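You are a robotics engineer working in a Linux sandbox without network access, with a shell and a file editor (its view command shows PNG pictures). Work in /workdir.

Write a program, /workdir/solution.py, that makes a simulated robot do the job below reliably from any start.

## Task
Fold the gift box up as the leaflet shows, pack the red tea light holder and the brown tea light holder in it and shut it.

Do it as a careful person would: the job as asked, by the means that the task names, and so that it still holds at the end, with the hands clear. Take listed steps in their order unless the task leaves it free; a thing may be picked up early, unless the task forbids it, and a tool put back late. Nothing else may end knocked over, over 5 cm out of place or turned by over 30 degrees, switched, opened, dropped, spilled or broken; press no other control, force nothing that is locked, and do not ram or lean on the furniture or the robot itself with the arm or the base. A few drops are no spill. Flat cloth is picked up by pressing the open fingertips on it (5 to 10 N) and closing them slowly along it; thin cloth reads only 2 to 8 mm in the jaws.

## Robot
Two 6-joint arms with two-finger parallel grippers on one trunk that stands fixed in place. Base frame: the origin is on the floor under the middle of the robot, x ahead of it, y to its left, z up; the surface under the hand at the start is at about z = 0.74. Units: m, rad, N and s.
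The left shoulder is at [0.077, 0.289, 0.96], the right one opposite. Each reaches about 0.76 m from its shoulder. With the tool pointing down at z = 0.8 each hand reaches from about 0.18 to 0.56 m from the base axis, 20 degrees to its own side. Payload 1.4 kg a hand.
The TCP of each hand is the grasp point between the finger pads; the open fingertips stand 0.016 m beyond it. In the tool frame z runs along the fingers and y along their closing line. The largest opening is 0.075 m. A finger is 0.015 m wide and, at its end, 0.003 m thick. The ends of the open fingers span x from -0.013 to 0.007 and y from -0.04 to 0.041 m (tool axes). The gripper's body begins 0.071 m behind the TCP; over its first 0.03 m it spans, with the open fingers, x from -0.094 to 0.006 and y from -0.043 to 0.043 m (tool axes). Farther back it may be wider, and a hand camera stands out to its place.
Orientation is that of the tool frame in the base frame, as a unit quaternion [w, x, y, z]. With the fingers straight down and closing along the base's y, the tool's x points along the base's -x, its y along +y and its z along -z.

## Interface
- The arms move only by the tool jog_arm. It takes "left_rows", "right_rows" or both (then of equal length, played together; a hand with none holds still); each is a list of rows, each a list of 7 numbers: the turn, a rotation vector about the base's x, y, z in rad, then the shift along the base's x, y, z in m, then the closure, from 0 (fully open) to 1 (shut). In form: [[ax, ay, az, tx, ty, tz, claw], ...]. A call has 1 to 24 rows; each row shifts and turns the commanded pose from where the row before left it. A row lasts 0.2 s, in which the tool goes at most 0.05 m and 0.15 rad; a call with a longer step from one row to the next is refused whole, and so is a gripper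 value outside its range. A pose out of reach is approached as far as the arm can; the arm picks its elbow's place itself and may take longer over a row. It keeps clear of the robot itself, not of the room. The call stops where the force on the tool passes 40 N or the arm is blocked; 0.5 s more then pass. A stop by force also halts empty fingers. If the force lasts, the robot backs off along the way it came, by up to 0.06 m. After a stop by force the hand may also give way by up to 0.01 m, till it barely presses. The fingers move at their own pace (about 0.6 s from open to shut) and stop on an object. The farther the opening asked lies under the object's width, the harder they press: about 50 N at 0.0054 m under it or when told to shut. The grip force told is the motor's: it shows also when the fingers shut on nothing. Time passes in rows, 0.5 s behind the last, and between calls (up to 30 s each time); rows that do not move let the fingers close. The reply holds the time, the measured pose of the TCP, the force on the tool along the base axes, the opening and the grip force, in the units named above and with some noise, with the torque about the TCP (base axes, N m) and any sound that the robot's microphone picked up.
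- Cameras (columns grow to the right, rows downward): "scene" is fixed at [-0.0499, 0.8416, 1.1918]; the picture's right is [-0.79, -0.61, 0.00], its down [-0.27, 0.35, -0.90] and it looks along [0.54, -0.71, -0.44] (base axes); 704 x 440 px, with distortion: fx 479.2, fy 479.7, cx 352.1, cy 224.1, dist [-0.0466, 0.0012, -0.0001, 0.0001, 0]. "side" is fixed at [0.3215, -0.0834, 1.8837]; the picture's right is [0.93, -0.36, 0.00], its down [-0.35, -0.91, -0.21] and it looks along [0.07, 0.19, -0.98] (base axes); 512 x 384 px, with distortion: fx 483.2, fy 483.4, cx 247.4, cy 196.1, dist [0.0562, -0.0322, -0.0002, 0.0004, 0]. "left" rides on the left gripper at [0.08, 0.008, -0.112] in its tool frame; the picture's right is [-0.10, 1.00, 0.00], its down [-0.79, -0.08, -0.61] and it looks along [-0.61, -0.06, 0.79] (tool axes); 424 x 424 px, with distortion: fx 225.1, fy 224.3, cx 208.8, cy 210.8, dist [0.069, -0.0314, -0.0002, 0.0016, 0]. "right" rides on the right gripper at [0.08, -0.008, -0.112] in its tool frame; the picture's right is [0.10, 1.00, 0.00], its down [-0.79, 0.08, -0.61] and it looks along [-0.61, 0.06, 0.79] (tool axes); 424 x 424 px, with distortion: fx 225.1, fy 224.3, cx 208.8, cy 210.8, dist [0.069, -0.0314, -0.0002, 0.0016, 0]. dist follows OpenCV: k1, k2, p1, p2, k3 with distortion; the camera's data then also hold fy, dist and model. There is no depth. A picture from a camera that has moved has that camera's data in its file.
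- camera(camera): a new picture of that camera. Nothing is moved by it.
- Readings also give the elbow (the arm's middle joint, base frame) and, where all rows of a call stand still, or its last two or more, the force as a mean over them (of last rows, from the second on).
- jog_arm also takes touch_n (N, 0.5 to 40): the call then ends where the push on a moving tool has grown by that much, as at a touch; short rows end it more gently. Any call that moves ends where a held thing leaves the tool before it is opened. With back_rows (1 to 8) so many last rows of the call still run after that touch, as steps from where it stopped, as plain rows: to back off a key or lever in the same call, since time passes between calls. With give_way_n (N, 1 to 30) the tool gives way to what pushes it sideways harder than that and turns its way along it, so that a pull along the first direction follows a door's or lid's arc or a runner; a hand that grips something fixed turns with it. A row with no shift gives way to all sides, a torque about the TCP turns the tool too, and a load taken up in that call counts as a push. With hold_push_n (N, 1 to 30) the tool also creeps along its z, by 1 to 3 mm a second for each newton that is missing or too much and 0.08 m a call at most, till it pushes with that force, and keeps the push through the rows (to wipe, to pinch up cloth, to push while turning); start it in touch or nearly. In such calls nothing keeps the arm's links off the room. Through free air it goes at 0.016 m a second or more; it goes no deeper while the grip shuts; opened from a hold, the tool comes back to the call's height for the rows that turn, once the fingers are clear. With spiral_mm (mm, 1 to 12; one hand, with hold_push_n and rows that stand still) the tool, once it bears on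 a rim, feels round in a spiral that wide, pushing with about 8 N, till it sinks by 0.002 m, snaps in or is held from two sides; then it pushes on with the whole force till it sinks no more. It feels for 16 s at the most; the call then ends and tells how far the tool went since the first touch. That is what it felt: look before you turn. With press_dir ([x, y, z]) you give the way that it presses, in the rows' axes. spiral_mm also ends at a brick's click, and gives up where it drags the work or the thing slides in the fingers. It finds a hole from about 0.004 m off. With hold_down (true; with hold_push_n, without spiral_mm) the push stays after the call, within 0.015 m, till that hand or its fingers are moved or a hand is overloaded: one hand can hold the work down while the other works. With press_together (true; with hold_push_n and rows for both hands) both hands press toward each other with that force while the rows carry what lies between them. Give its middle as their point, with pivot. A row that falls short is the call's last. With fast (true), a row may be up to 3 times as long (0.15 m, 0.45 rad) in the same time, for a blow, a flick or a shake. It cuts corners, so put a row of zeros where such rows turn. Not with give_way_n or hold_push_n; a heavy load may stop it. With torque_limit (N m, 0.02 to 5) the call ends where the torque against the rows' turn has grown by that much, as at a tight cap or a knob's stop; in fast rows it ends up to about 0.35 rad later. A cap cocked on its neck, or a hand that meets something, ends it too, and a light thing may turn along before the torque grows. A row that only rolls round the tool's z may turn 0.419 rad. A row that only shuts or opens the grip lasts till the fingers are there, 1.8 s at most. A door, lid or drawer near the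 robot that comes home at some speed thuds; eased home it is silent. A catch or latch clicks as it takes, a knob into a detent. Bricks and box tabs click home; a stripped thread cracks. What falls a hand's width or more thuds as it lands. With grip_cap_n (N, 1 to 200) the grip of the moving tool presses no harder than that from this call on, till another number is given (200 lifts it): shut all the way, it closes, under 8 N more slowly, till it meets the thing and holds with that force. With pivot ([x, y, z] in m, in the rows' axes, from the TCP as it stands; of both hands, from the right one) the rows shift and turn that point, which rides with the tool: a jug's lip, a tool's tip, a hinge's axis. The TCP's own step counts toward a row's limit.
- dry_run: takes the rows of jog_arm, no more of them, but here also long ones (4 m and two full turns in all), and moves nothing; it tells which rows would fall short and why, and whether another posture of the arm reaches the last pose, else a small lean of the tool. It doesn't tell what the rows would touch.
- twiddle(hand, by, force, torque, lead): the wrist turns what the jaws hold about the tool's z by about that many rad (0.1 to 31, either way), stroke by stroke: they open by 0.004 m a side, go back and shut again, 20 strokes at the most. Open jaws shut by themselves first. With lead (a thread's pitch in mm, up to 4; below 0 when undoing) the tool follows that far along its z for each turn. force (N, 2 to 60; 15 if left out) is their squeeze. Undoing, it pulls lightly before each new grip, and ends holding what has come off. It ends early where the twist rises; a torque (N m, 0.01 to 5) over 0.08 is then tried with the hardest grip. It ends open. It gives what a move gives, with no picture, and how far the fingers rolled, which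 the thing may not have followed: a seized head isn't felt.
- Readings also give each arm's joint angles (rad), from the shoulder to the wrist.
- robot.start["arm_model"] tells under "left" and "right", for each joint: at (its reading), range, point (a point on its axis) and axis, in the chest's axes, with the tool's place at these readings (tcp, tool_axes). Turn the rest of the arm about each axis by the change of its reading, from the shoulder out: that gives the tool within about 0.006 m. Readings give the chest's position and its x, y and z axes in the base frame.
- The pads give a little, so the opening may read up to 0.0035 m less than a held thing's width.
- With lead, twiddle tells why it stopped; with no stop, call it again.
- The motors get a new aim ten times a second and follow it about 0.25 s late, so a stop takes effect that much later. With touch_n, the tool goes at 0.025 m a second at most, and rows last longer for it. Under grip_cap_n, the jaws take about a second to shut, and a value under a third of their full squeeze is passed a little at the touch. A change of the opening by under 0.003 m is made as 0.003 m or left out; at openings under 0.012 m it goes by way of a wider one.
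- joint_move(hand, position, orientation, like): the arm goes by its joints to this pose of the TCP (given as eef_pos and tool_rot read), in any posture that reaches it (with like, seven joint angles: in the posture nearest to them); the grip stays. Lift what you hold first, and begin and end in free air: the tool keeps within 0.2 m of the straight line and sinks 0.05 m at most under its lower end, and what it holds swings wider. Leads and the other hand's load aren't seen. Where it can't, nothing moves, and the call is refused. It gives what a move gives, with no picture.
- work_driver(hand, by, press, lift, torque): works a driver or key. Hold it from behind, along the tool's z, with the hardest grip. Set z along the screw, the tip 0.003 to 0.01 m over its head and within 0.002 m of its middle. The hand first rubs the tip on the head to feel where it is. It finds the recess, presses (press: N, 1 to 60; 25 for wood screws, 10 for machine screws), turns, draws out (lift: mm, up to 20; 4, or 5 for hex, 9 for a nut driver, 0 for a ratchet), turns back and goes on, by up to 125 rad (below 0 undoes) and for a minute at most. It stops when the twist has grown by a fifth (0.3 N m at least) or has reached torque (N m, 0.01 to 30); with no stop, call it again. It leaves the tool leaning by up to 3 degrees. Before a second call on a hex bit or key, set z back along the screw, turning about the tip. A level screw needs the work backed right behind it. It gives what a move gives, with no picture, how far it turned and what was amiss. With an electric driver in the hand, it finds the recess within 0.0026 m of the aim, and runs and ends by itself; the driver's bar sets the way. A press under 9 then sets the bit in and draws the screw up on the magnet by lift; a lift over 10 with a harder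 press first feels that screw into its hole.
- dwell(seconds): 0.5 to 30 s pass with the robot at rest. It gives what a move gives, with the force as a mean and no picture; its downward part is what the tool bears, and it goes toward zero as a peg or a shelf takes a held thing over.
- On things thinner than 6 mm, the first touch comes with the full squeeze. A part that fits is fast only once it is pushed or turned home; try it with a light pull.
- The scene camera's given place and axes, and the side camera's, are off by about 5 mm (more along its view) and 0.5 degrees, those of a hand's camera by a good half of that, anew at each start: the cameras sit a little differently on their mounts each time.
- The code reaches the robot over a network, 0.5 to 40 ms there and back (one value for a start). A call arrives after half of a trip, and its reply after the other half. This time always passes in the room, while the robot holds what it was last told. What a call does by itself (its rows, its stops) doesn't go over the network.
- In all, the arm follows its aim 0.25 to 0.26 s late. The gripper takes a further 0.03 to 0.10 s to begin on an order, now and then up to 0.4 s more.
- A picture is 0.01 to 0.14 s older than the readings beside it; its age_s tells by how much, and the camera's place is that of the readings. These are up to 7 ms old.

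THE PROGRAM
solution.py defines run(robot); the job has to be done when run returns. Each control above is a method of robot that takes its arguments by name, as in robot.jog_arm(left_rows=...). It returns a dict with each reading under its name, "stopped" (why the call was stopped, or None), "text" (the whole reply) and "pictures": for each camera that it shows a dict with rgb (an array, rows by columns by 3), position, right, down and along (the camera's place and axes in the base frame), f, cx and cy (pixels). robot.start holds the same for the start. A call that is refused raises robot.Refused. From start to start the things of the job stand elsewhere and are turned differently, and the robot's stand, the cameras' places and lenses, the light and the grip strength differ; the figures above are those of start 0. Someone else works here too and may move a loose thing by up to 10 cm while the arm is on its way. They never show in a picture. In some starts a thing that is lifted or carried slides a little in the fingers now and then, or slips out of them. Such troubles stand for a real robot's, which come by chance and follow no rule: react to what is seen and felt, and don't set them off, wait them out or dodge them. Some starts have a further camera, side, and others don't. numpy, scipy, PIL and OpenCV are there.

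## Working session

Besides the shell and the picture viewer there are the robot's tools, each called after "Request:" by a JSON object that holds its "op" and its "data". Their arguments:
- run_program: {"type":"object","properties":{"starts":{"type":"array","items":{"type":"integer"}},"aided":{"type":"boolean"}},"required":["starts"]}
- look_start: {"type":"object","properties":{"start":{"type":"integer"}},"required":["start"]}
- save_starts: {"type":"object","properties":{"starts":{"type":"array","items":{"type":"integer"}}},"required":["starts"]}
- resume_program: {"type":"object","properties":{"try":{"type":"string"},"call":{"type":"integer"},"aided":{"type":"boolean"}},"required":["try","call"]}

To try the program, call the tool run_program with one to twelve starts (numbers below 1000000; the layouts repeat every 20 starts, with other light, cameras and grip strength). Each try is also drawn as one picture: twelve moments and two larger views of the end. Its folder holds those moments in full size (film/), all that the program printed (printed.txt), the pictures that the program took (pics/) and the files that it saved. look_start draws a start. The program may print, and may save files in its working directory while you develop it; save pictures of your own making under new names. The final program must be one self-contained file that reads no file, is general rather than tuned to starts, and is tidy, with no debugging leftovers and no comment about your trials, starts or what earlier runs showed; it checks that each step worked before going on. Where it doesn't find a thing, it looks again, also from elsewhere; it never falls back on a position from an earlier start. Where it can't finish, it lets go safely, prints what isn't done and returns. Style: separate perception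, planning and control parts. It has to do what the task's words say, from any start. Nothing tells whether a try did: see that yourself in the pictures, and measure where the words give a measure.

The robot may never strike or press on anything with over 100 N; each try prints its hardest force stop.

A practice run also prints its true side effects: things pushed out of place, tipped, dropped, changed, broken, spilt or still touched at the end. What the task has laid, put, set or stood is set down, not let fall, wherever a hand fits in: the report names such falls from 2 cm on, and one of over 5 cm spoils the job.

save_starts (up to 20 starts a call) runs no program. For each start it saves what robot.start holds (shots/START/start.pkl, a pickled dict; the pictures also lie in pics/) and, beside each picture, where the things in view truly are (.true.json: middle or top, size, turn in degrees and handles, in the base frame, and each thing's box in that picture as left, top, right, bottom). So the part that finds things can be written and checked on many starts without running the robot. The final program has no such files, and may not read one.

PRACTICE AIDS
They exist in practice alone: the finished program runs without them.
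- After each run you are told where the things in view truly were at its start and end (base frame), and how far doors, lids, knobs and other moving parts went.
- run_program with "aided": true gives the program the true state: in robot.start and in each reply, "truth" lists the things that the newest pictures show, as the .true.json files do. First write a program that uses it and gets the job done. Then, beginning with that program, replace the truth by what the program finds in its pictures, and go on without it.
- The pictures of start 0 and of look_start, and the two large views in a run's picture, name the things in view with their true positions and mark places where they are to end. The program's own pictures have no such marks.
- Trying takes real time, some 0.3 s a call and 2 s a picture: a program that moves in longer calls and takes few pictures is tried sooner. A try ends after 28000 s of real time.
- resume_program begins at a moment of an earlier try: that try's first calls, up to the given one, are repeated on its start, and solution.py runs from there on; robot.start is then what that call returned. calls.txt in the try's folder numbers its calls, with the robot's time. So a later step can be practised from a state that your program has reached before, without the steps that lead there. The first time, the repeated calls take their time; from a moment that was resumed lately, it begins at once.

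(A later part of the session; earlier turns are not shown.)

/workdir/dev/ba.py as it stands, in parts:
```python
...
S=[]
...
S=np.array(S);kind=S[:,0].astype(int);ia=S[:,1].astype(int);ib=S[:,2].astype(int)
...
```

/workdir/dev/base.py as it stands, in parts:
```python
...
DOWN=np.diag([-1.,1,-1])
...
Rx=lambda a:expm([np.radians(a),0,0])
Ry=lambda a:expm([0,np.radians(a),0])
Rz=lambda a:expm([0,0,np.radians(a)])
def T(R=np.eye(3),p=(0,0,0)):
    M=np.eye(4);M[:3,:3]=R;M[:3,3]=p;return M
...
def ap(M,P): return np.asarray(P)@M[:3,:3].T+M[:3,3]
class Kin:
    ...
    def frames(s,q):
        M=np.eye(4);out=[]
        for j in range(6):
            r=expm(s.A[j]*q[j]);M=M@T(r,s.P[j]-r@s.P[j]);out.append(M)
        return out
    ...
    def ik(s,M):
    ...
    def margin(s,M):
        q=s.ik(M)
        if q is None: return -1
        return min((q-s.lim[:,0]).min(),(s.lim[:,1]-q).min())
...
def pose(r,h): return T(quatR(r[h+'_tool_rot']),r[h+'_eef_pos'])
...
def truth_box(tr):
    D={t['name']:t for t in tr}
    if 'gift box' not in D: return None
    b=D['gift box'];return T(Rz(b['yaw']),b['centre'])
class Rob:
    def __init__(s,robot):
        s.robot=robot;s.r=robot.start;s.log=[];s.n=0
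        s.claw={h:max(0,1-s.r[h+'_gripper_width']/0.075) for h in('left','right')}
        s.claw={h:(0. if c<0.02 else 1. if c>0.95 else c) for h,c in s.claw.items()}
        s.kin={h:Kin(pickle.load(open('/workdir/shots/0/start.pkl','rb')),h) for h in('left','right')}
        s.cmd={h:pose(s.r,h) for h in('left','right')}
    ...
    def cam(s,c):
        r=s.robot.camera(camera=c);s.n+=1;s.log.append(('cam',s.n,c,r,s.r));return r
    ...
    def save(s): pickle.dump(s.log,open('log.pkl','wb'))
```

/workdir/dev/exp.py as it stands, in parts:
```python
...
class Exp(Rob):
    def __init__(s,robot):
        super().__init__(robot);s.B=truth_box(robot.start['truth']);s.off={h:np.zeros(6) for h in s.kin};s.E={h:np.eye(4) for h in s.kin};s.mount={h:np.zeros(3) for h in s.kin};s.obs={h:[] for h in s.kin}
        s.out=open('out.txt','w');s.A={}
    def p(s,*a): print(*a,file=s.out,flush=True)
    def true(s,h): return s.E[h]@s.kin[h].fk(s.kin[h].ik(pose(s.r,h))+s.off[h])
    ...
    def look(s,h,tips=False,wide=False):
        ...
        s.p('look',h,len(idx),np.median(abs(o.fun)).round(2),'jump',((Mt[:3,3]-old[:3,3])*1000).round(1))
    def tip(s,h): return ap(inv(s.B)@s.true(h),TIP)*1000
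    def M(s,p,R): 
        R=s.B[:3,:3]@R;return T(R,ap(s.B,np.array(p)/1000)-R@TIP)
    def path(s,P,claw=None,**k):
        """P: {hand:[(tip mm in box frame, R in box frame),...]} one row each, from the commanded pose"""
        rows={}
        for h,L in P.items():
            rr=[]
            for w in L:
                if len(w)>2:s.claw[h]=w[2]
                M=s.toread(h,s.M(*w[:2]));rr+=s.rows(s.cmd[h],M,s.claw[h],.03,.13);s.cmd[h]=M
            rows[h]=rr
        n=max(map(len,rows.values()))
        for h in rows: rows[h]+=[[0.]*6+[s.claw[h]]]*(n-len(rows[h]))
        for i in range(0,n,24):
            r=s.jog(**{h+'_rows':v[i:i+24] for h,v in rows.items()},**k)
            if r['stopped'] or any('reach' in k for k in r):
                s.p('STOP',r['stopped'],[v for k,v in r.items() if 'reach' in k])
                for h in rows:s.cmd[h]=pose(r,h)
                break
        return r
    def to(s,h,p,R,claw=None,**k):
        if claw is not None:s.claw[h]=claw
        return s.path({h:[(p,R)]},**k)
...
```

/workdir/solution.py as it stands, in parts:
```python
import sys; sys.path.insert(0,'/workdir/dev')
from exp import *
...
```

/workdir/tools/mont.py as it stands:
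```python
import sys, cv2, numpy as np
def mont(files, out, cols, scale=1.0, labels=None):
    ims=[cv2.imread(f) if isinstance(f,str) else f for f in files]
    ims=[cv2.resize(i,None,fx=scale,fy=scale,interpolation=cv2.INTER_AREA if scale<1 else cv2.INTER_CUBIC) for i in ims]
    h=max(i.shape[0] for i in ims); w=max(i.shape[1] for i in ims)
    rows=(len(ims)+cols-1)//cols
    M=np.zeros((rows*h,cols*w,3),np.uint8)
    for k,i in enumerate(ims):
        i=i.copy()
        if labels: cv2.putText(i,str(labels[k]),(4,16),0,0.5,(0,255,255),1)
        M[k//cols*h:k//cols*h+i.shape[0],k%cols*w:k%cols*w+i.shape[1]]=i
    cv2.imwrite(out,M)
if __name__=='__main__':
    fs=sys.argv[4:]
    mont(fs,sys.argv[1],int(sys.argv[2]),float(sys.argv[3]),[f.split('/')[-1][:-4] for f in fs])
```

```bash
cd /workdir
cat > dev/coll.py <<'E'
from base import *
SPH=np.array([[6,6,0,9,17,1,1],[6,1,13,-5,9,1,1],[6,5,4,-35,18,1,1],[6,-36,15,-30,15,1,1],[6,7,25,-54,13,1,1],[6,-45,26,-57,14,1,1],[6,-93,22,-61,16,1,1],[6,-3,46,-92,12,1,0],[6,-91,43,-84,13,1,0],[6,-46,34,-111,14,1,0],[6,-42,0,-158,37,0,0],[6,-46,0,-170,39,0,0],[6,88,0,-128,22,0,0],[6,23,0,-130,18,0,0],[6,-99,0,-114,13,0,0],[4,-71,0,-7,42,0,0],[4,-17,0,-51,50,0,0],[4,0,0,-91,57,0,0],[3,16,0,-64,36,0,0],[3,-5,0,-129,38,0,0]],float)
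def spheres(K,M,claw):
    q=K.ik(M)
    if q is None: return None
    F=K.frames(q);W0=np.array([K.P[5][0],K.P[4][1],K.P[4][2]]);fr={6:M,4:F[3]@T(p=W0),3:F[2]@T(p=K.P[3])};out=[]
    for l,x,y,z,r,m,f in SPH:
        for sg in((1,-1) if m else(1,)): out.append(np.r_[ap(fr[l],np.array([x,sg*(y+f*37.5*(1-claw)),z])/1000)*1000,r])
    return np.array(out)
def body_clear(S):
    e=np.stack([S[:,0]-168.2,np.maximum(783.6-S[:,2],S[:,2]-876.8)],-1)
    return (np.linalg.norm(np.maximum(e,0),axis=1)+np.minimum(e.max(1),0)-S[:,3]).min()+16.4
def arm_clear(A,B): return (np.linalg.norm(A[:,None,:3]-B[:,:3],axis=2)-A[:,None,3]-B[:,3]).min()+16.4
E
python3 - <<'E'
import re
s=open('/workdir/dev/exp.py').read()
s=s.replace("""                for h in rows:s.cmd[h]=pose(r,h)
                break""","""                for h in rows:s.cmd[h]=pose(r,h)
                if not k: s.save();raise SystemExit('stop')
                break""")
open('/workdir/dev/exp.py','w').write(s)
import sys;sys.path.insert(0,'/workdir/dev')
from coll import *
st=pickle.load(open('/workdir/shots/0/start.pkl','rb'));KL,KR=Kin(st,'left'),Kin(st,'right')
TIP=np.array([0,0,.016])
def M(p,R):return T(R,np.array(p)-R@TIP)
Rr=Rx(25)@Rz(0)@DOWN
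Mr=M([.39,-.04,.743],Rr);print(KR.margin(Mr))
for name,Rl,c,dx in(('closed',Ry(-8)@Rz(-90)@DOWN,1,0),('closed90',Ry(-8)@Rz(90)@DOWN,1,0),('closed0',Rz(-90)@DOWN,1,0),('open',Ry(-5)@Rz(-90)@DOWN,0,.037),('open90',Ry(-5)@Rz(90)@DOWN,0,.037)):
  for x in(.225,.31):
    Ml=M([x+dx,.07,.74],Rl);S=spheres(KL,Ml,c);print(name,x,(Rl@[0,0,1]).round(2),KL.margin(Ml),body_clear(S),arm_clear(S,spheres(KR,Mr,1)))
print(Rr@[0,0,1])
E
```

```text
1.1121661246978867
closed 0.225 [ 0.14  0.   -0.99] 0.8408178376414566 0.6169739342006935 64.18099344151142
closed 0.31 [ 0.14  0.   -0.99] 1.0563362898375606 85.6169739342007 48.89816657404166
closed90 0.225 [ 0.14  0.   -0.99] -0.43325202148617725 0.6169739342006935 100.32522031765524
closed90 0.31 [ 0.14  0.   -0.99] -0.19789118644685333 85.6169739342007 56.61938305294225
closed0 0.225 [ 0.  0. -1.] 0.9216051144780248 15.20000000000001 47.811958064133215
closed0 0.31 [ 0.  0. -1.] 0.9455471431224269 100.20000000000002 36.23463604246621
open 0.225 [ 0.09  0.   -1.  ] 0.9581895481231837 26.579267450595147 43.966202362170314
open 0.31 [ 0.09  0.   -1.  ] 0.984367567344228 111.5792674505951 16.906332160953657
open90 0.225 [ 0.09  0.   -1.  ] -0.2942751331680902 26.579267450595147 71.01902561980512
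open90 0.31 [ 0.09  0.   -1.  ] -0.11062490020171101 111.5792674505951 50.49334782731895
[ 0.      0.4226 -0.9063]
```

```bash
cd /workdir; python3 - <<'E'
s=open('/workdir/dev/exp.py').read()
s=s.replace("s.out=open('out.txt','w');s.A={}","s.out=open('out.txt','w');s.A={};s.pt={h:TIP for h in s.kin}")
s=s.replace("s.true(h),TIP)","s.true(h),s.pt[h])").replace("def M(s,p,R): ","def M(s,h,p,R): ").replace("-R@TIP)","-R@s.pt[h])").replace("s.M(*w[:2])","s.M(h,*w[:2])")
open('/workdir/dev/exp.py','w').write(s)
E
cat > solution.py <<'E'
import sys; sys.path.insert(0,'/workdir/dev')
from exp import *
def run(robot):
    b=Exp(robot);L,R='left','right'
    b.to(L,(-40,230,170),DOWN);b.look(L,wide=True);b.to(L,(-40,230,100),DOWN);b.look(L,tips=True)
    b.to(R,(-50,-60,150),DOWN);b.look(R,wide=True);b.to(R,(-50,-60,100),DOWN);b.look(R,tips=True)
    Rr=Rx(25)@DOWN
    b.to(R,(20,-55,40),Rr,claw=1);b.look(R)
    b.to(R,(20,-55,-12),Rr);b.st(R,'hold')
    Rl=Ry(-6)@Rz(-90)@DOWN;b.pt[L]=np.array([0,-.0375,.016])
    b.to(L,(-135,80,80),Rl);b.look(L)
    b.to(L,(-143,50,20),Rl);b.look(L);b.st(L)
    for z in(4,0,-3,-5): b.to(L,(-143,50,z),Rl);b.st(L,'down')
    b.look(L)
    for x in(-139,-135,-132,-129): b.to(L,(x,50,-2),Rl);b.st(L,'in')
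    b.look(L)
    for a in(3,6,10,15,20,30,45,60,75,90,105,120):
        r=42;b.to(L,(-86.5-r*np.cos(np.radians(a)),50,-2+r*np.sin(np.radians(a))),Rl);b.st(L,f'a{a}','left' if a in(10,30,60,90,120) else None)
    b.to(L,(-130,50,40),Rl);b.st(L,'back','left')
    b.to(L,(-130,50,100),Rl);b.st(L,'up','side');b.cam('scene')
    robot.dwell(seconds=10);b.n+=1;b.st(L,'10s','side')
    b.save()
E
```

```text
(no output)
```

Request:
{"op": "run_program", "data": {"starts": [15], "aided": true}}

```text
start 15: the program crashed; ended at 10 s after 11 calls; force stops 1, the hardest at 40 N; side effects: none; picture: runs/009_start15/film.png
truly, at the start (base frame, m): gift box middle [0.368, 0.016, 0.741], turned 3.0 degrees; tea light holder middle [0.296, -0.259, 0.749], turned -158.0 degrees; gift box inside top [0.368, 0.017, 0.743], turned 3.0 degrees; tea light holder middle [0.489, -0.215, 0.749], turned 74.0 degrees; gift box left side middle [0.257, 0.009, 0.741], turned to 0.0 degrees (shut 90.0, open 0.0); gift box inner wall middle [0.377, -0.144, 0.741], turned to 0.0 degrees (shut 90.0, open 0.0); maple band middle [0.325, -0.393, 0.746], turned -90.0 degrees; gift box left back ear middle [0.252, 0.114, 0.741], turned to 0.0 degrees (shut 90.0, open 0.0); mill head middle [0.435, -0.393, 0.759], turned -90.0 degrees; gift box wall top middle [0.376, -0.117, 0.741], turned to -0.0 degrees (shut 90.0, open 0.0); gift box left front ear middle [0.264, -0.098, 0.741], turned to -0.0 degrees (shut 90.0, open 0.0); gift box back wall middle [0.362, 0.121, 0.741], turned to -0.0 degrees (shut 90.0, open 0.0); gift box front wall middle [0.374, -0.09, 0.741], turned to -0.0 degrees (shut 90.0, open 0.0); gift box left lid wing middle [0.256, 0.219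, 0.741], turned to 0.0 degrees (shut 90.0, open 0.0); mill collar middle [0.355, -0.488, 0.748], turned -90.0 degrees; gift box right front ear middle [0.484, -0.085, 0.741], turned to -0.0 degrees (shut 90.0, open 0.0)
truly, at the end (base frame, m): gift box middle [0.368, 0.015, 0.741], turned 3.0 degrees; tea light holder middle [0.296, -0.259, 0.749], turned -158.0 degrees; gift box inside top [0.368, 0.016, 0.743], turned 3.0 degrees; tea light holder middle [0.489, -0.215, 0.749], turned 74.0 degrees; gift box front wall middle [0.374, -0.091, 0.742], turned to 0.0 degrees (shut 90.0, open 0.0); gift box wall top middle [0.376, -0.118, 0.742], turned to -0.0 degrees (shut 90.0, open 0.0); gift box right front ear middle [0.485, -0.086, 0.742], turned to 0.0 degrees (shut 90.0, open 0.0); gift box inner wall middle [0.377, -0.145, 0.742], turned to -0.0 degrees (shut 90.0, open 0.0); gift box right side middle [0.479, 0.021, 0.742], turned to 0.0 degrees (shut 90.0, open 0.0); gift box lid middle [0.356, 0.22, 0.742], turned to -0.0 degrees (shut 90.0, open 0.0); gift box left lid wing middle [0.256, 0.218, 0.742], turned to -0.0 degrees (shut 90.0, open 0.0); gift box lid flap middle [0.351, 0.316, 0.741], turned to 0.0 degrees (shut 90.0, open 0.0); gift box left front ear middle [0.264, -0.099, 0.742], turned to 0.0 degrees (shut 90.0, open 0.0); gift box left side middle [0.258, 0.008, 0.742], turned to 0.0 degrees (shut 90.0, open 0.0); gift box back wall middle [0.362, 0.12, 0.742], turned to 0.0 degrees (shut 90.0, open 0.0); gift box right lid wing middle [0.456, 0.229, 0.742], turned to 0.0 degrees (shut 90.0, open 0.0)
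truly, parts that move: gift box left side turns from 90 (shut) to 0 (open) degrees: 0 at the start, 0 to 0 on the way, 0 at the end; gift box inner wall turns from 90 (shut) to 0 (open) degrees: 0 at the start, 0 to 0 on the way, -0 at the end; gift box left back ear turns from 90 (shut) to 0 (open) degrees: 0 at the start, 0 to 0 on the way, 0 at the end; gift box wall top turns from 90 (shut) to 0 (open) degrees: -0 at the start, -0 to -0 on the way, -0 at the end; gift box left front ear turns from 90 (shut) to 0 (open) degrees: -0 at the start, -0 to -0 on the way, 0 at the end; gift box back wall turns from 90 (shut) to 0 (open) degrees: -0 at the start, -0 to -0 on the way, 0 at the end; gift box front wall turns from 90 (shut) to 0 (open) degrees: -0 at the start, -0 to -0 on the way, 0 at the end; gift box left lid wing turns from 90 (shut) to 0 (open) degrees: 0 at the start, 0 to 0 on the way, -0 at the end
stop
```

```bash
cd /workdir; d=$(ls -d runs/* | tail -1); cat $d/out.txt; python3 tools/mont.py view/a.png 4 .9 $(ls $d/pics/*left.png | tail -8)
```

```text
look left 593 0.2 jump [ 2.  -4.8 -1.2]
mount left [-2.492   0.7312  2.8597] 0.246740972344071
look left 518 0.19 jump [-1.6  0.3  0.6]
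look right 634 0.19 jump [-4.9  6.4 -1.1]
mount right [2.2718 3.027  0.5533] 0.0722336307414082
look right 569 0.24 jump [ 1.8 -2.1 -0.1]
look right 353 0.25 jump [ 2.1 -3.8 -2.1]
STOP stopped in row 2 (right hand): the force on the tool passed its limit at 40 N (the readings are from after the stop); the commanded pose is now the measured one []
```

```bash
cd /workdir; python3 - <<'E'
s=open('/workdir/dev/exp.py').read()
s=s.replace("def path(s,P,claw=None,**k):","def path(s,P,claw=None,step=.03,**k):").replace("s.claw[h],.03,.13)","s.claw[h],step,.13)")
open('/workdir/dev/exp.py','w').write(s)
s=open('/workdir/solution.py').read()
s=s.replace("b.to(R,(20,-55,-12),Rr);","b.to(R,(20,-55,10),Rr,step=.01);b.to(R,(20,-55,-12),Rr,step=.004);").replace("b.to(L,(-143,50,z),Rl)","b.to(L,(-143,50,z),Rl,step=.005)")
open('/workdir/solution.py','w').write(s)
E
```

```text
(no output)
```

Request:
{"op": "run_program", "data": {"starts": [15], "aided": true}}

```text
start 15: the program ran to its end; ended at 45 s after 50 calls; force stops 0; side effects: gift is still touched; picture: runs/010_start15/film.png
truly, at the start (base frame, m): gift box middle [0.368, 0.016, 0.741], turned 3.0 degrees; tea light holder middle [0.296, -0.259, 0.749], turned -158.0 degrees; gift box inside top [0.368, 0.017, 0.743], turned 3.0 degrees; tea light holder middle [0.489, -0.215, 0.749], turned 74.0 degrees; gift box left side middle [0.257, 0.009, 0.741], turned to 0.0 degrees (shut 90.0, open 0.0); gift box inner wall middle [0.377, -0.144, 0.741], turned to 0.0 degrees (shut 90.0, open 0.0); maple band middle [0.325, -0.393, 0.746], turned -90.0 degrees; gift box left back ear middle [0.252, 0.114, 0.741], turned to 0.0 degrees (shut 90.0, open 0.0); mill head middle [0.435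, -0.393, 0.759], turned -90.0 degrees; gift box wall top middle [0.376, -0.117, 0.741], turned to -0.0 degrees (shut 90.0, open 0.0); gift box left front ear middle [0.264, -0.098, 0.741], turned to -0.0 degrees (shut 90.0, open 0.0); gift box back wall middle [0.362, 0.121, 0.741], turned to -0.0 degrees (shut 90.0, open 0.0); gift box front wall middle [0.374, -0.09, 0.741], turned to -0.0 degrees (shut 90.0, open 0.0); gift box left lid wing middle [0.256, 0.219, 0.741], turned to 0.0 degrees (shut 90.0, open 0.0); mill collar middle [0.355, -0.488, 0.748], turned -90.0 degrees; gift box right front ear middle [0.484, -0.085, 0.741], turned to -0.0 degrees (shut 90.0, open 0.0)
truly, at the end (base frame, m): gift box middle [0.37, 0.017, 0.741], turned 3.0 degrees; tea light holder middle [0.296, -0.259, 0.749], turned -158.0 degrees; gift box inside top [0.37, 0.019, 0.743], turned 3.0 degrees; tea light holder middle [0.489, -0.215, 0.749], turned 74.0 degrees; gift box front wall middle [0.374, -0.088, 0.741], turned to 0.0 degrees (shut 90.0, open 0.0); gift box wall top middle [0.375, -0.116, 0.742], turned to -0.0 degrees (shut 90.0, open 0.0); gift box right front ear middle [0.485, -0.085, 0.742], turned to 0.0 degrees (shut 90.0, open 0.0); gift box inner wall middle [0.377, -0.142, 0.742], turned to -0.0 degrees (shut 90.0, open 0.0); gift box right side middle [0.48, 0.022, 0.741], turned to 0.0 degrees (shut 90.0, open 0.0); gift box left side middle [0.259, 0.013, 0.742], turned to 0.1 degrees (shut 90.0, open 0.0); gift box left back ear middle [0.255, 0.118, 0.742], turned to 0.0 degrees (shut 90.0, open 0.0); gift box left front ear middle [0.264, -0.095, 0.742], turned to 0.0 degrees (shut 90.0, open 0.0); gift box back wall middle [0.365, 0.123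, 0.741], turned to 0.0 degrees (shut 90.0, open 0.0); gift box right back ear middle [0.475, 0.127, 0.742], turned to 0.0 degrees (shut 90.0, open 0.0); gift box left lid wing middle [0.26, 0.222, 0.742], turned to 0.0 degrees (shut 90.0, open 0.0); gift box lid middle [0.36, 0.224, 0.741], turned to -0.0 degrees (shut 90.0, open 0.0)
truly, parts that move: gift box left side turns from 90 (shut) to 0 (open) degrees: 0 at the start, 0 to 0.1 on the way, 0.1 at the end; gift box inner wall turns from 90 (shut) to 0 (open) degrees: 0 at the start, 0 to 0 on the way, -0 at the end; gift box left back ear turns from 90 (shut) to 0 (open) degrees: 0 at the start, 0 to 0 on the way, 0 at the end; gift box wall top turns from 90 (shut) to 0 (open) degrees: -0 at the start, -0 to -0 on the way, -0 at the end; gift box left front ear turns from 90 (shut) to 0 (open) degrees: -0 at the start, -0 to -0 on the way, 0 at the end; gift box back wall turns from 90 (shut) to 0 (open) degrees: -0 at the start, -0 to -0 on the way, 0 at the end; gift box front wall turns from 90 (shut) to 0 (open) degrees: -0 at the start, -0 to -0 on the way, 0 at the end; gift box left lid wing turns from 90 (shut) to 0 (open) degrees: 0 at the start, 0 to 0 on the way, 0 at the end
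```

```bash
cd /workdir; d=$(ls -d runs/* | tail -1); tail -n +7 $d/out.txt; python3 tools/mont.py view/a.png 4 .9 $(ls $d/pics/*left.png | tail -8)
```

```text
look right 364 0.23 jump [ 1.8 -4.  -2.5]
hold n 12 r [ 21.7 -55.2   2.1] F [-3.2 -2.4  8.3] w 0  ([0.368, 0.016, 0.741], 3.0, 0) 
look left 452 0.22 jump [-5.3 -4.8 -3. ]
look left 232 0.28 jump [ 0.4  1.8 -3.5]
 n 16 l [-143.8   53.3   16.5] F [-0.9  2.1  2. ] w 75  ([0.368, 0.016, 0.741], 3.0, 0) 
down n 17 l [-143.6   51.7    4.9] F [0.2 0.7 0.7] w 75  ([0.368, 0.016, 0.741], 3.0, 0) 
down n 18 l [-143.3   51.1    0.9] F [-0.2  1.   1.8] w 75  ([0.368, 0.016, 0.741], 3.0, 0) 
down n 19 l [-143.1   50.8   -1.8] F [0.4 0.4 0.3] w 75  ([0.368, 0.016, 0.741], 3.0, 0) 
down n 20 l [-143.1   49.5   -3.2] F [-0.3  0.9  1. ] w 75  ([0.368, 0.016, 0.741], 3.0, 0) 
look left 161 0.22 jump [-0.3  0.2 -2.3]
in n 22 l [-141.2   51.2   -3.3] F [-0.9 -1.6 -1.1] w 75  ([0.368, 0.016, 0.741], 3.0, 0) 
in n 23 l [-136.7   50.2   -2.5] F [-2.2  3.8  0.3] w 75  ([0.368, 0.016, 0.741], 3.0, 0) 
in n 24 l [-133.    48.9   -1.7] F [-2.4  1.8  1.5] w 75  ([0.368, 0.016, 0.741], 3.0, 0) 
in n 25 l [-131.9   49.1   -2.1] F [-3.4  1.4  1.5] w 75  ([0.368, 0.016, 0.741], 3.0, 0) 
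look left 170 0.2 jump [-1.4 -0.8  0.7]
a3 n 27 l [-132.    50.6   -0.4] F [-1.9  0.4 -0.6] w 75  ([0.369, 0.017, 0.741], 3.0, 0) 
a6 n 28 l [-131.8   51.2    0.2] F [-0.8  1.7 -1.1] w 75  ([0.37, 0.017, 0.741], 3.0, 0) 
a10 n 30 l [-131.4   51.4    2.1] F [ 2.  -4.7 -2.3] w 75  ([0.37, 0.017, 0.741], 3.0, 0) 
a15 n 31 l [-130.4   50.6    4.7] F [ 0.5 -0.4 -0.6] w 75  ([0.37, 0.017, 0.741], 3.0, 0) 
a20 n 32 l [-129.    49.8    8.8] F [-0.7 -0.6 -0.1] w 75  ([0.37, 0.017, 0.741], 3.0, 0) 
a30 n 34 l [-126.1   50.2   15.2] F [-0.1  0.4 -3.6] w 75  ([0.37, 0.017, 0.741], 3.0, 0) 
a45 n 35 l [-119.    49.2   24. ] F [ 0.3 -1.1 -1.9] w 75  ([0.37, 0.017, 0.741], 3.0, 0) 
a60 n 37 l [-110.2   49.4   29.8] F [-1.2 -0.  -0.9] w 75  ([0.37, 0.017, 0.741], 3.0, 0) 
a75 n 38 l [-97.8  49.   37.1] F [-4.4  4.   0.7] w 75  ([0.37, 0.017, 0.741], 3.0, 0) 
a90 n 40 l [-87.   48.   40.4] F [-1.2  1.6  0. ] w 75  ([0.37, 0.017, 0.741], 3.0, 0) 
a105 n 41 l [-76.9  48.7  38.3] F [-0.9 -0.1 -0.2] w 75  ([0.37, 0.017, 0.741], 3.0, 0) 
a120 n 43 l [-67.8  51.2  33.3] F [-3.5  3.1  0.5] w 75  ([0.37, 0.017, 0.741], 3.0, 0) 
back n 45 l [-129.9   50.5   37.6] F [ 2.9 -4.5 -2.1] w 75  ([0.37, 0.017, 0.741], 3.0, 0) 
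up n 47 l [-132.    51.3   96.4] F [-1.1  2.5 -1. ] w 75  ([0.37, 0.017, 0.741], 3.0, 0) 
10s n 50 l [-132.    51.3   96.4] F [-1.1  2.5 -1. ] w 75  ([0.37, 0.017, 0.741], 3.0, 0) 
```

View /workdir/view/a.png

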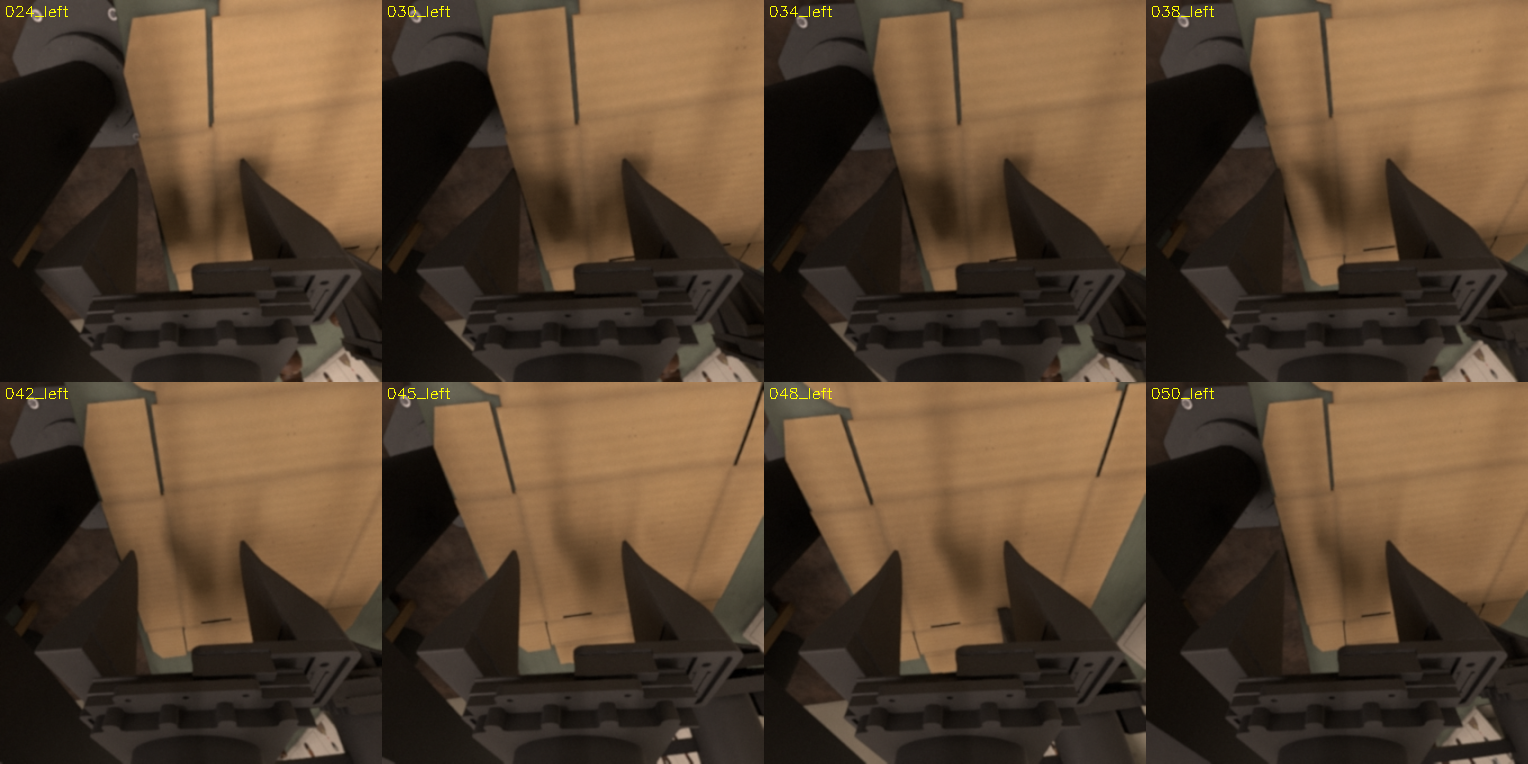

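```bash
cd /workdir; cat > solution.py <<'E'
import sys; sys.path.insert(0,'/workdir/dev')
from exp import *
def run(robot):
    b=Exp(robot);L,R='left','right'
    b.to(L,(-40,230,170),DOWN);b.look(L,wide=True);b.to(L,(-40,230,100),DOWN);b.look(L,tips=True)
    b.to(R,(-50,-60,150),DOWN);b.look(R,wide=True);b.to(R,(-50,-60,100),DOWN);b.look(R,tips=True)
    Rr=Rx(25)@Rz(70)@DOWN
    b.to(R,(50,-20,40),Rr,claw=1);b.look(R)
    b.to(R,(50,-20,10),Rr,step=.01);b.to(R,(50,-20,-16),Rr,step=.004);b.st(R,'hold')
    Rl=Ry(-6)@Rz(-90)@DOWN;b.pt[L]=np.array([0,-.0375,.016]);y=-15
    b.to(L,(-135,80,80),Rl);b.look(L)
    b.to(L,(-143,y,20),Rl);b.look(L);b.st(L)
    b.to(L,(-143,y,-3),Rl,step=.005);b.st(L,'down')
    for x in(-135,-129,-124): b.to(L,(x,y,-3),Rl,step=.004);b.st(L,'in')
    for a in(3,6,10,15,20,30,45,60,75,90,105,120):
        r=37;b.to(L,(-86.5-r*np.cos(np.radians(a)),y,-3+44*np.sin(np.radians(a))),Rl,step=.004);b.st(L,f'a{a}','left' if a in(10,30,60,90,120) else None)
    b.to(L,(-130,y,40),Rl);b.st(L,'back','left')
    b.to(L,(-130,y,100),Rl);b.st(L,'up','side');b.cam('scene')
    robot.dwell(seconds=10);b.n+=1;b.st(L,'10s','side')
    b.save()
E
```

```text
(no output)
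```

Request:
{"op": "run_program", "data": {"starts": [15], "aided": true}}

```text
start 15: the program crashed; ended at 31 s after 33 calls; force stops 0; side effects: gift is still touched; picture: runs/011_start15/film.png
truly, at the start (base frame, m): gift box middle [0.368, 0.016, 0.741], turned 3.0 degrees; tea light holder middle [0.296, -0.259, 0.749], turned -158.0 degrees; gift box inside top [0.368, 0.017, 0.743], turned 3.0 degrees; tea light holder middle [0.489, -0.215, 0.749], turned 74.0 degrees; gift box left side middle [0.257, 0.009, 0.741], turned to 0.0 degrees (shut 90.0, open 0.0); gift box inner wall middle [0.377, -0.144, 0.741], turned to 0.0 degrees (shut 90.0, open 0.0); maple band middle [0.325, -0.393, 0.746], turned -90.0 degrees; gift box left back ear middle [0.252, 0.114, 0.741], turned to 0.0 degrees (shut 90.0, open 0.0); mill head middle [0.435, -0.393, 0.759], turned -90.0 degrees; gift box wall top middle [0.376, -0.117, 0.741], turned to -0.0 degrees (shut 90.0, open 0.0); gift box left front ear middle [0.264, -0.098, 0.741], turned to -0.0 degrees (shut 90.0, open 0.0); gift box back wall middle [0.362, 0.121, 0.741], turned to -0.0 degrees (shut 90.0, open 0.0); gift box front wall middle [0.374, -0.09, 0.741], turned to -0.0 degrees (shut 90.0, open 0.0); gift box left lid wing middle [0.256, 0.219, 0.741], turned to 0.0 degrees (shut 90.0, open 0.0); mill collar middle [0.355, -0.488, 0.748], turned -90.0 degrees; gift box right front ear middle [0.484, -0.085, 0.741], turned to -0.0 degrees (shut 90.0, open 0.0)
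truly, at the end (base frame, m): gift box middle [0.368, 0.016, 0.741], turned 3.0 degrees; tea light holder middle [0.296, -0.259, 0.749], turned -158.0 degrees; gift box inside top [0.368, 0.018, 0.743], turned 3.0 degrees; tea light holder middle [0.489, -0.215, 0.749], turned 74.0 degrees; gift box right side middle [0.479, 0.022, 0.741], turned to 0.0 degrees (shut 90.0, open 0.0); gift box left side middle [0.258, 0.009, 0.741], turned to 0.0 degrees (shut 90.0, open 0.0); gift box front wall middle [0.374, -0.09, 0.741], turned to 0.0 degrees (shut 90.0, open 0.0); gift box right front ear middle [0.485, -0.085, 0.742], turned to 0.0 degrees (shut 90.0, open 0.0); gift box left front ear middle [0.264, -0.098, 0.742], turned to -0.0 degrees (shut 90.0, open 0.0); gift box wall top middle [0.376, -0.117, 0.742], turned to -0.0 degrees (shut 90.0, open 0.0); gift box left back ear middle [0.252, 0.114, 0.742], turned to 0.0 degrees (shut 90.0, open 0.0); gift box back wall middle [0.362, 0.121, 0.741], turned to 0.0 degrees (shut 90.0, open 0.0); gift box inner wall middle [0.377, -0.144, 0.742], turned to -0.0 degrees (shut 90.0, open 0.0); gift box right back ear middle [0.472, 0.127, 0.741], turned to 0.0 degrees (shut 90.0, open 0.0); gift box leaflet middle [0.632, 0.07, 0.887], turned -89.0 degrees; gift box left lid wing middle [0.256, 0.219, 0.742], turned to -0.0 degrees (shut 90.0, open 0.0)
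truly, parts that move: gift box left side turns from 90 (shut) to 0 (open) degrees: 0 at the start, 0 to 0 on the way, 0 at the end; gift box inner wall turns from 90 (shut) to 0 (open) degrees: 0 at the start, 0 to 0 on the way, -0 at the end; gift box left back ear turns from 90 (shut) to 0 (open) degrees: 0 at the start, 0 to 0 on the way, 0 at the end; gift box wall top turns from 90 (shut) to 0 (open) degrees: -0 at the start, -0 to -0 on the way, -0 at the end; gift box left front ear turns from 90 (shut) to 0 (open) degrees: -0 at the start, -0 to -0 on the way, -0 at the end; gift box back wall turns from 90 (shut) to 0 (open) degrees: -0 at the start, -0 to -0 on the way, 0 at the end; gift box front wall turns from 90 (shut) to 0 (open) degrees: -0 at the start, -0 to -0 on the way, 0 at the end; gift box left lid wing turns from 90 (shut) to 0 (open) degrees: 0 at the start, 0 to 0 on the way, -0 at the end
stop
```

```bash
cd /workdir; d=$(ls -d runs/* | tail -1); tail -n +7 $d/out.txt; python3 tools/mont.py view/a.png 4 .9 $(ls $d/pics/*left.png | tail -8)
```

```text
look right 296 0.18 jump [ 1.6 -4.2 -2.4]
hold n 12 r [ 51.6 -20.2   4. ] F [-4.6 -3.  10.2] w 0  ([0.368, 0.016, 0.741], 3.0, 0) 
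look left 385 0.24 jump [-6.1 -4.6 -3.8]
look left 190 0.12 jump [ 0.1  3.4 -3.9]
 n 16 l [-144.6   -8.7   15.7] F [-2.5  7.5  2. ] w 75  ([0.368, 0.016, 0.741], 3.0, 0) 
down n 17 l [-142.6  -13.3   -1.3] F [-0.2  1.2  0.4] w 75  ([0.368, 0.016, 0.741], 3.0, 0) 
in n 18 l [-136.7  -15.6   -1.4] F [-1.6  1.8  0.8] w 75  ([0.368, 0.016, 0.741], 3.0, 0) 
in n 19 l [-136.2  -16.    -1.5] F [-2.8  1.8 -0.2] w 75  ([0.368, 0.016, 0.741], 3.0, 0) 
in n 20 l [-136.   -16.2   -1.4] F [-4.   1.8  0.9] w 75  ([0.368, 0.016, 0.741], 3.0, 0) 
a3 n 21 l [-135.9  -16.    -1. ] F [-4.5  0.4  0.2] w 75  ([0.368, 0.016, 0.741], 3.0, 0) 
a6 n 22 l [-135.9  -15.9   -1. ] F [-3.6  0.1 -0.7] w 75  ([0.368, 0.016, 0.741], 3.0, 0) 
a10 n 24 l [-135.9  -15.7   -0.8] F [-3.2  0.2 -1.4] w 75  ([0.368, 0.016, 0.741], 3.0, 0) 
a15 n 25 l [-135.8  -13.7    1.3] F [-5.4  3.1 -2.9] w 75  ([0.368, 0.016, 0.741], 3.0, 0) 
a20 n 26 l [-125.   -15.4    9.4] F [-1.3 -0.9 -1.3] w 75  ([0.368, 0.016, 0.741], 3.0, 0) 
a30 n 28 l [-123.4  -14.1   14.8] F [-1.1 -0.7 -1.7] w 75  ([0.368, 0.016, 0.741], 3.0, 0) 
a45 n 29 l [-117.2  -14.7   24.4] F [ 2.7 -6.3 -2.8] w 75  ([0.368, 0.016, 0.741], 3.0, 0) 
a60 n 31 l [-108.9  -14.8   31.6] F [-1.7  1.  -0.6] w 75  ([0.368, 0.016, 0.741], 3.0, 0) 
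a75 n 32 l [-99.3 -16.2  37.1] F [-2.1  5.4 -0.8] w 75  ([0.368, 0.016, 0.741], 3.0, 0) 
STOP None ['row 2 (row 2: the arm would meet the other arm; short by 0.003 m and 0.0 rad)']
```

```bash
cd /workdir; cat > solution.py <<'E'
import sys; sys.path.insert(0,'/workdir/dev')
from exp import *
def run(robot):
    b=Exp(robot);L,R='left','right'
    b.to(L,(-40,230,170),DOWN);b.look(L,wide=True);b.to(L,(-40,230,100),DOWN);b.look(L,tips=True)
    b.to(R,(-50,-60,150),DOWN);b.look(R,wide=True);b.to(R,(-50,-60,100),DOWN);b.look(R,tips=True)
    Rr=Rx(35)@Rz(70)@DOWN
    b.to(R,(60,40,40),Rr,claw=1);b.look(R)
    b.to(R,(60,40,10),Rr,step=.01);b.to(R,(60,40,-5),Rr,step=.004);b.st(R,'hold')
    b.to(R,(35,40,-5),Rr,step=.004);b.st(R,'drag','side')
    b.to(R,(35,40,20),Rr,step=.004);b.st(R,'up','side');b.B=truth_box(b.cam('side')['truth'])
    b.to(R,(60,-40,40),Rr,claw=1);b.look(R)
    b.to(R,(60,-40,10),Rr,step=.01);b.to(R,(60,-40,-16),Rr,step=.004);b.st(R,'hold')
    Rl=Ry(-12)@Rz(-90)@DOWN;b.pt[L]=np.array([0,-.0375,.016]);y=0
    b.to(L,(-135,80,80),Rl);b.look(L,wide=True)
    b.to(L,(-143,y,20),Rl);b.look(L);b.st(L)
    b.to(L,(-143,y,-12),Rl,step=.005);b.st(L,'down')
    for x in(-135,-129,-124,-119): b.to(L,(x,y,-12),Rl,step=.004);b.st(L,'in')
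    for z in(-8,-4,0,4,8,12): b.to(L,(-119,y,z),Rl,step=.004);b.st(L,'up')
    for a in(30,45,60,75,90,105,120):
        r=35;b.to(L,(-86.5-r*np.cos(np.radians(a)),y,-3+35*np.sin(np.radians(a))),Rl,step=.004);b.st(L,f'a{a}','left' if a in(10,30,60,90,120) else None)
    b.to(L,(-130,y,40),Rl);b.st(L,'back','left')
    b.to(L,(-130,y,100),Rl);b.st(L,'up','side');b.cam('scene')
    robot.dwell(seconds=10);b.n+=1;b.st(L,'10s','side')
    b.save()
E
```

```text
(no output)
```

Request:
{"op": "run_program", "data": {"starts": [15], "aided": true}}

```text
start 15: the program ran to its end; ended at 58 s after 54 calls; force stops 0; side effects: gift is still touched; picture: runs/012_start15/film.png
truly, at the start (base frame, m): gift box middle [0.368, 0.016, 0.741], turned 3.0 degrees; tea light holder middle [0.296, -0.259, 0.749], turned -158.0 degrees; gift box inside top [0.368, 0.017, 0.743], turned 3.0 degrees; tea light holder middle [0.489, -0.215, 0.749], turned 74.0 degrees; gift box left side middle [0.257, 0.009, 0.741], turned to 0.0 degrees (shut 90.0, open 0.0); gift box inner wall middle [0.377, -0.144, 0.741], turned to 0.0 degrees (shut 90.0, open 0.0); maple band middle [0.325, -0.393, 0.746], turned -90.0 degrees; gift box left back ear middle [0.252, 0.114, 0.741], turned to 0.0 degrees (shut 90.0, open 0.0); mill head middle [0.435, -0.393, 0.759], turned -90.0 degrees; gift box wall top middle [0.376, -0.117, 0.741], turned to -0.0 degrees (shut 90.0, open 0.0); gift box left front ear middle [0.264, -0.098, 0.741], turned to -0.0 degrees (shut 90.0, open 0.0); gift box back wall middle [0.362, 0.121, 0.741], turned to -0.0 degrees (shut 90.0, open 0.0); gift box front wall middle [0.374, -0.09, 0.741], turned to -0.0 degrees (shut 90.0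, open 0.0); gift box left lid wing middle [0.256, 0.219, 0.741], turned to 0.0 degrees (shut 90.0, open 0.0); mill collar middle [0.355, -0.488, 0.748], turned -90.0 degrees; gift box right front ear middle [0.484, -0.085, 0.741], turned to -0.0 degrees (shut 90.0, open 0.0)
truly, at the end (base frame, m): gift box middle [0.365, 0.024, 0.741], turned 2.0 degrees; tea light holder middle [0.296, -0.259, 0.749], turned -158.0 degrees; gift box inside top [0.365, 0.025, 0.743], turned 2.0 degrees; tea light holder middle [0.489, -0.215, 0.749], turned 74.0 degrees; gift box right side middle [0.475, 0.028, 0.742], turned to 0.0 degrees (shut 90.0, open 0.0); gift box right front ear middle [0.479, -0.079, 0.742], turned to 0.0 degrees (shut 90.0, open 0.0); gift box front wall middle [0.369, -0.082, 0.742], turned to 0.0 degrees (shut 90.0, open 0.0); gift box wall top middle [0.37, -0.109, 0.742], turned to -0.0 degrees (shut 90.0, open 0.0); gift box left side middle [0.254, 0.02, 0.742], turned to 1.4 degrees (shut 90.0, open 0.0); gift box inner wall middle [0.371, -0.136, 0.742], turned to -0.0 degrees (shut 90.0, open 0.0); gift box left front ear middle [0.258, -0.088, 0.742], turned to 0.0 degrees (shut 90.0, open 0.0); gift box left back ear middle [0.25, 0.125, 0.742], turned to 0.0 degrees (shut 90.0, open 0.0); gift box right back ear middle [0.471, 0.133, 0.742], turned to 0.0 degrees (shut 90.0, open 0.0); gift box back wall middle [0.361, 0.129, 0.741], turned to 0.0 degrees (shut 90.0, open 0.0); gift box leaflet middle [0.632, 0.07, 0.887], turned -89.0 degrees; gift box left lid wing middle [0.257, 0.229, 0.742], turned to 0.0 degrees (shut 90.0, open 0.0)
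truly, parts that move: gift box left side turns from 90 (shut) to 0 (open) degrees: 0 at the start, 0 to 2.1 on the way, 1.4 at the end; gift box inner wall turns from 90 (shut) to 0 (open) degrees: 0 at the start, 0 to 0 on the way, -0 at the end; gift box left back ear turns from 90 (shut) to 0 (open) degrees: 0 at the start, 0 to 0.1 on the way, 0 at the end; gift box wall top turns from 90 (shut) to 0 (open) degrees: -0 at the start, -0 to -0 on the way, -0 at the end; gift box left front ear turns from 90 (shut) to 0 (open) degrees: -0 at the start, -0 to -0 on the way, 0 at the end; gift box back wall turns from 90 (shut) to 0 (open) degrees: -0 at the start, -0 to -0 on the way, 0 at the end; gift box front wall turns from 90 (shut) to 0 (open) degrees: -0 at the start, -0 to -0 on the way, 0 at the end; gift box left lid wing turns from 90 (shut) to 0 (open) degrees: 0 at the start, 0 to 0 on the way, 0 at the end
```

```bash
cd /workdir; d=$(ls -d runs/* | tail -1); tail -n +7 $d/out.txt; python3 tools/mont.py view/a.png 4 .9 $(ls $d/pics/*left.png | tail -8)
```

```text
look right 301 0.2 jump [ 2.7 -3.8 -4.3]
hold n 12 r [62.2 40.5  5.6] F [1.7 0.2 4.8] w 0  ([0.368, 0.016, 0.741], 3.0, 0) 
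drag n 14 r [53.2 44.7  5.9] F [3.5 1.  1.6] w 0  ([0.363, 0.019, 0.741], 3.0, 0) 
up n 16 r [34.3 37.2 13.9] F [ 1.1  0.4 -1.8] w 0  ([0.359, 0.019, 0.741], 3.0, 0) 
look right 304 0.21 jump [-0.7  0.4 -0. ]
hold n 21 r [ 60.9 -36.6   4.2] F [-2.4 -3.1  8.5] w 0  ([0.36, 0.019, 0.741], 3.0, 0) 
look left 470 0.23 jump [-7.6 -7.1 -2.6]
look left 179 0.2 jump [-0.7  3.7 -3.6]
 n 25 l [-144.4    7.7   18.7] F [-2.1  5.1  1.8] w 75  ([0.36, 0.02, 0.741], 3.0, 0) 
down n 26 l [-141.9    0.5   -9.8] F [0.3 0.5 0.8] w 75  ([0.36, 0.02, 0.741], 3.0, 0) 
in n 27 l [-136.6    1.7  -10.1] F [-2.4  2.   1.9] w 75  ([0.36, 0.02, 0.741], 3.0, 0) 
in n 28 l [-130.7    0.7   -9.8] F [-0.7 -0.4  0.5] w 75  ([0.36, 0.02, 0.741], 3.0, 0) 
in n 29 l [-128.7    1.9  -10.2] F [-2.9  0.8  0.2] w 75  ([0.361, 0.021, 0.741], 3.0, 0) 
in n 30 l [-128.5    2.    -9.4] F [-6.1  4.6  3.5] w 75 L1 ([0.362, 0.021, 0.741], 3.0, 0) 
up n 31 l [-128.6    1.9   -8.9] F [-3.1 -0.  -0.3] w 75 L1 ([0.362, 0.021, 0.741], 3.0, 0) 
up n 32 l [-128.6    2.9   -8.3] F [-2.6  0.1 -1.8] w 75 L1 ([0.362, 0.021, 0.741], 3.0, 0) 
up n 33 l [-128.6    3.9   -4.6] F [-2.6 -0.7 -1.9] w 75 L2 ([0.362, 0.022, 0.741], 3.0, 0) 
up n 34 l [-128.5    4.5   -0.7] F [-1.8 -0.5 -1.4] w 75 L2 ([0.363, 0.022, 0.741], 3.0, 0) 
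up n 35 l [-128.2    5.7    3.2] F [-0.8 -1.3 -1.4] w 75 L2 ([0.364, 0.023, 0.741], 2.0, 0) 
up n 36 l [-124.7    3.     9.4] F [-0.4 -0.3 -1.3] w 75 L1 ([0.365, 0.024, 0.741], 2.0, 0) 
a30 n 38 l [-122.3    2.1   12. ] F [-0.3  1.1 -1.4] w 75 L1 ([0.365, 0.024, 0.741], 2.0, 0) 
a45 n 39 l [-116.     1.2   19.4] F [ 0.2 -1.7 -2.4] w 75 L1 ([0.365, 0.024, 0.741], 2.0, 0) 
a60 n 41 l [-109.5    1.    24.3] F [ 0.4 -0.  -2.1] w 75 L1 ([0.365, 0.024, 0.741], 2.0, 0) 
a75 n 42 l [-99.5   1.5  28.6] F [-0.3  1.  -1.4] w 75 L1 ([0.365, 0.024, 0.741], 2.0, 0) 
a90 n 44 l [-89.2   0.7  33.4] F [-3.3  4.8 -0.6] w 75 L1 ([0.365, 0.024, 0.741], 2.0, 0) 
a105 n 45 l [-80.8  -0.2  32.1] F [-0.9  2.1  0.4] w 75 L1 ([0.365, 0.024, 0.741], 2.0, 0) 
a120 n 47 l [-71.1   0.9  29.7] F [-0.8  0.4  1.4] w 75 L1 ([0.365, 0.024, 0.741], 2.0, 0) 
back n 49 l [-129.8    0.3   39.5] F [ 3.5 -6.2 -2. ] w 75 L1 ([0.365, 0.024, 0.741], 2.0, 0) 
up n 51 l [-131.8    3.6   97.3] F [ 0.6  0.4 -1.5] w 75 L1 ([0.365, 0.024, 0.741], 2.0, 0) 
10s n 54 l [-131.8    3.6   97.3] F [ 0.6  0.4 -1.5] w 75 L1 ([0.365, 0.024, 0.741], 2.0, 0) 
```

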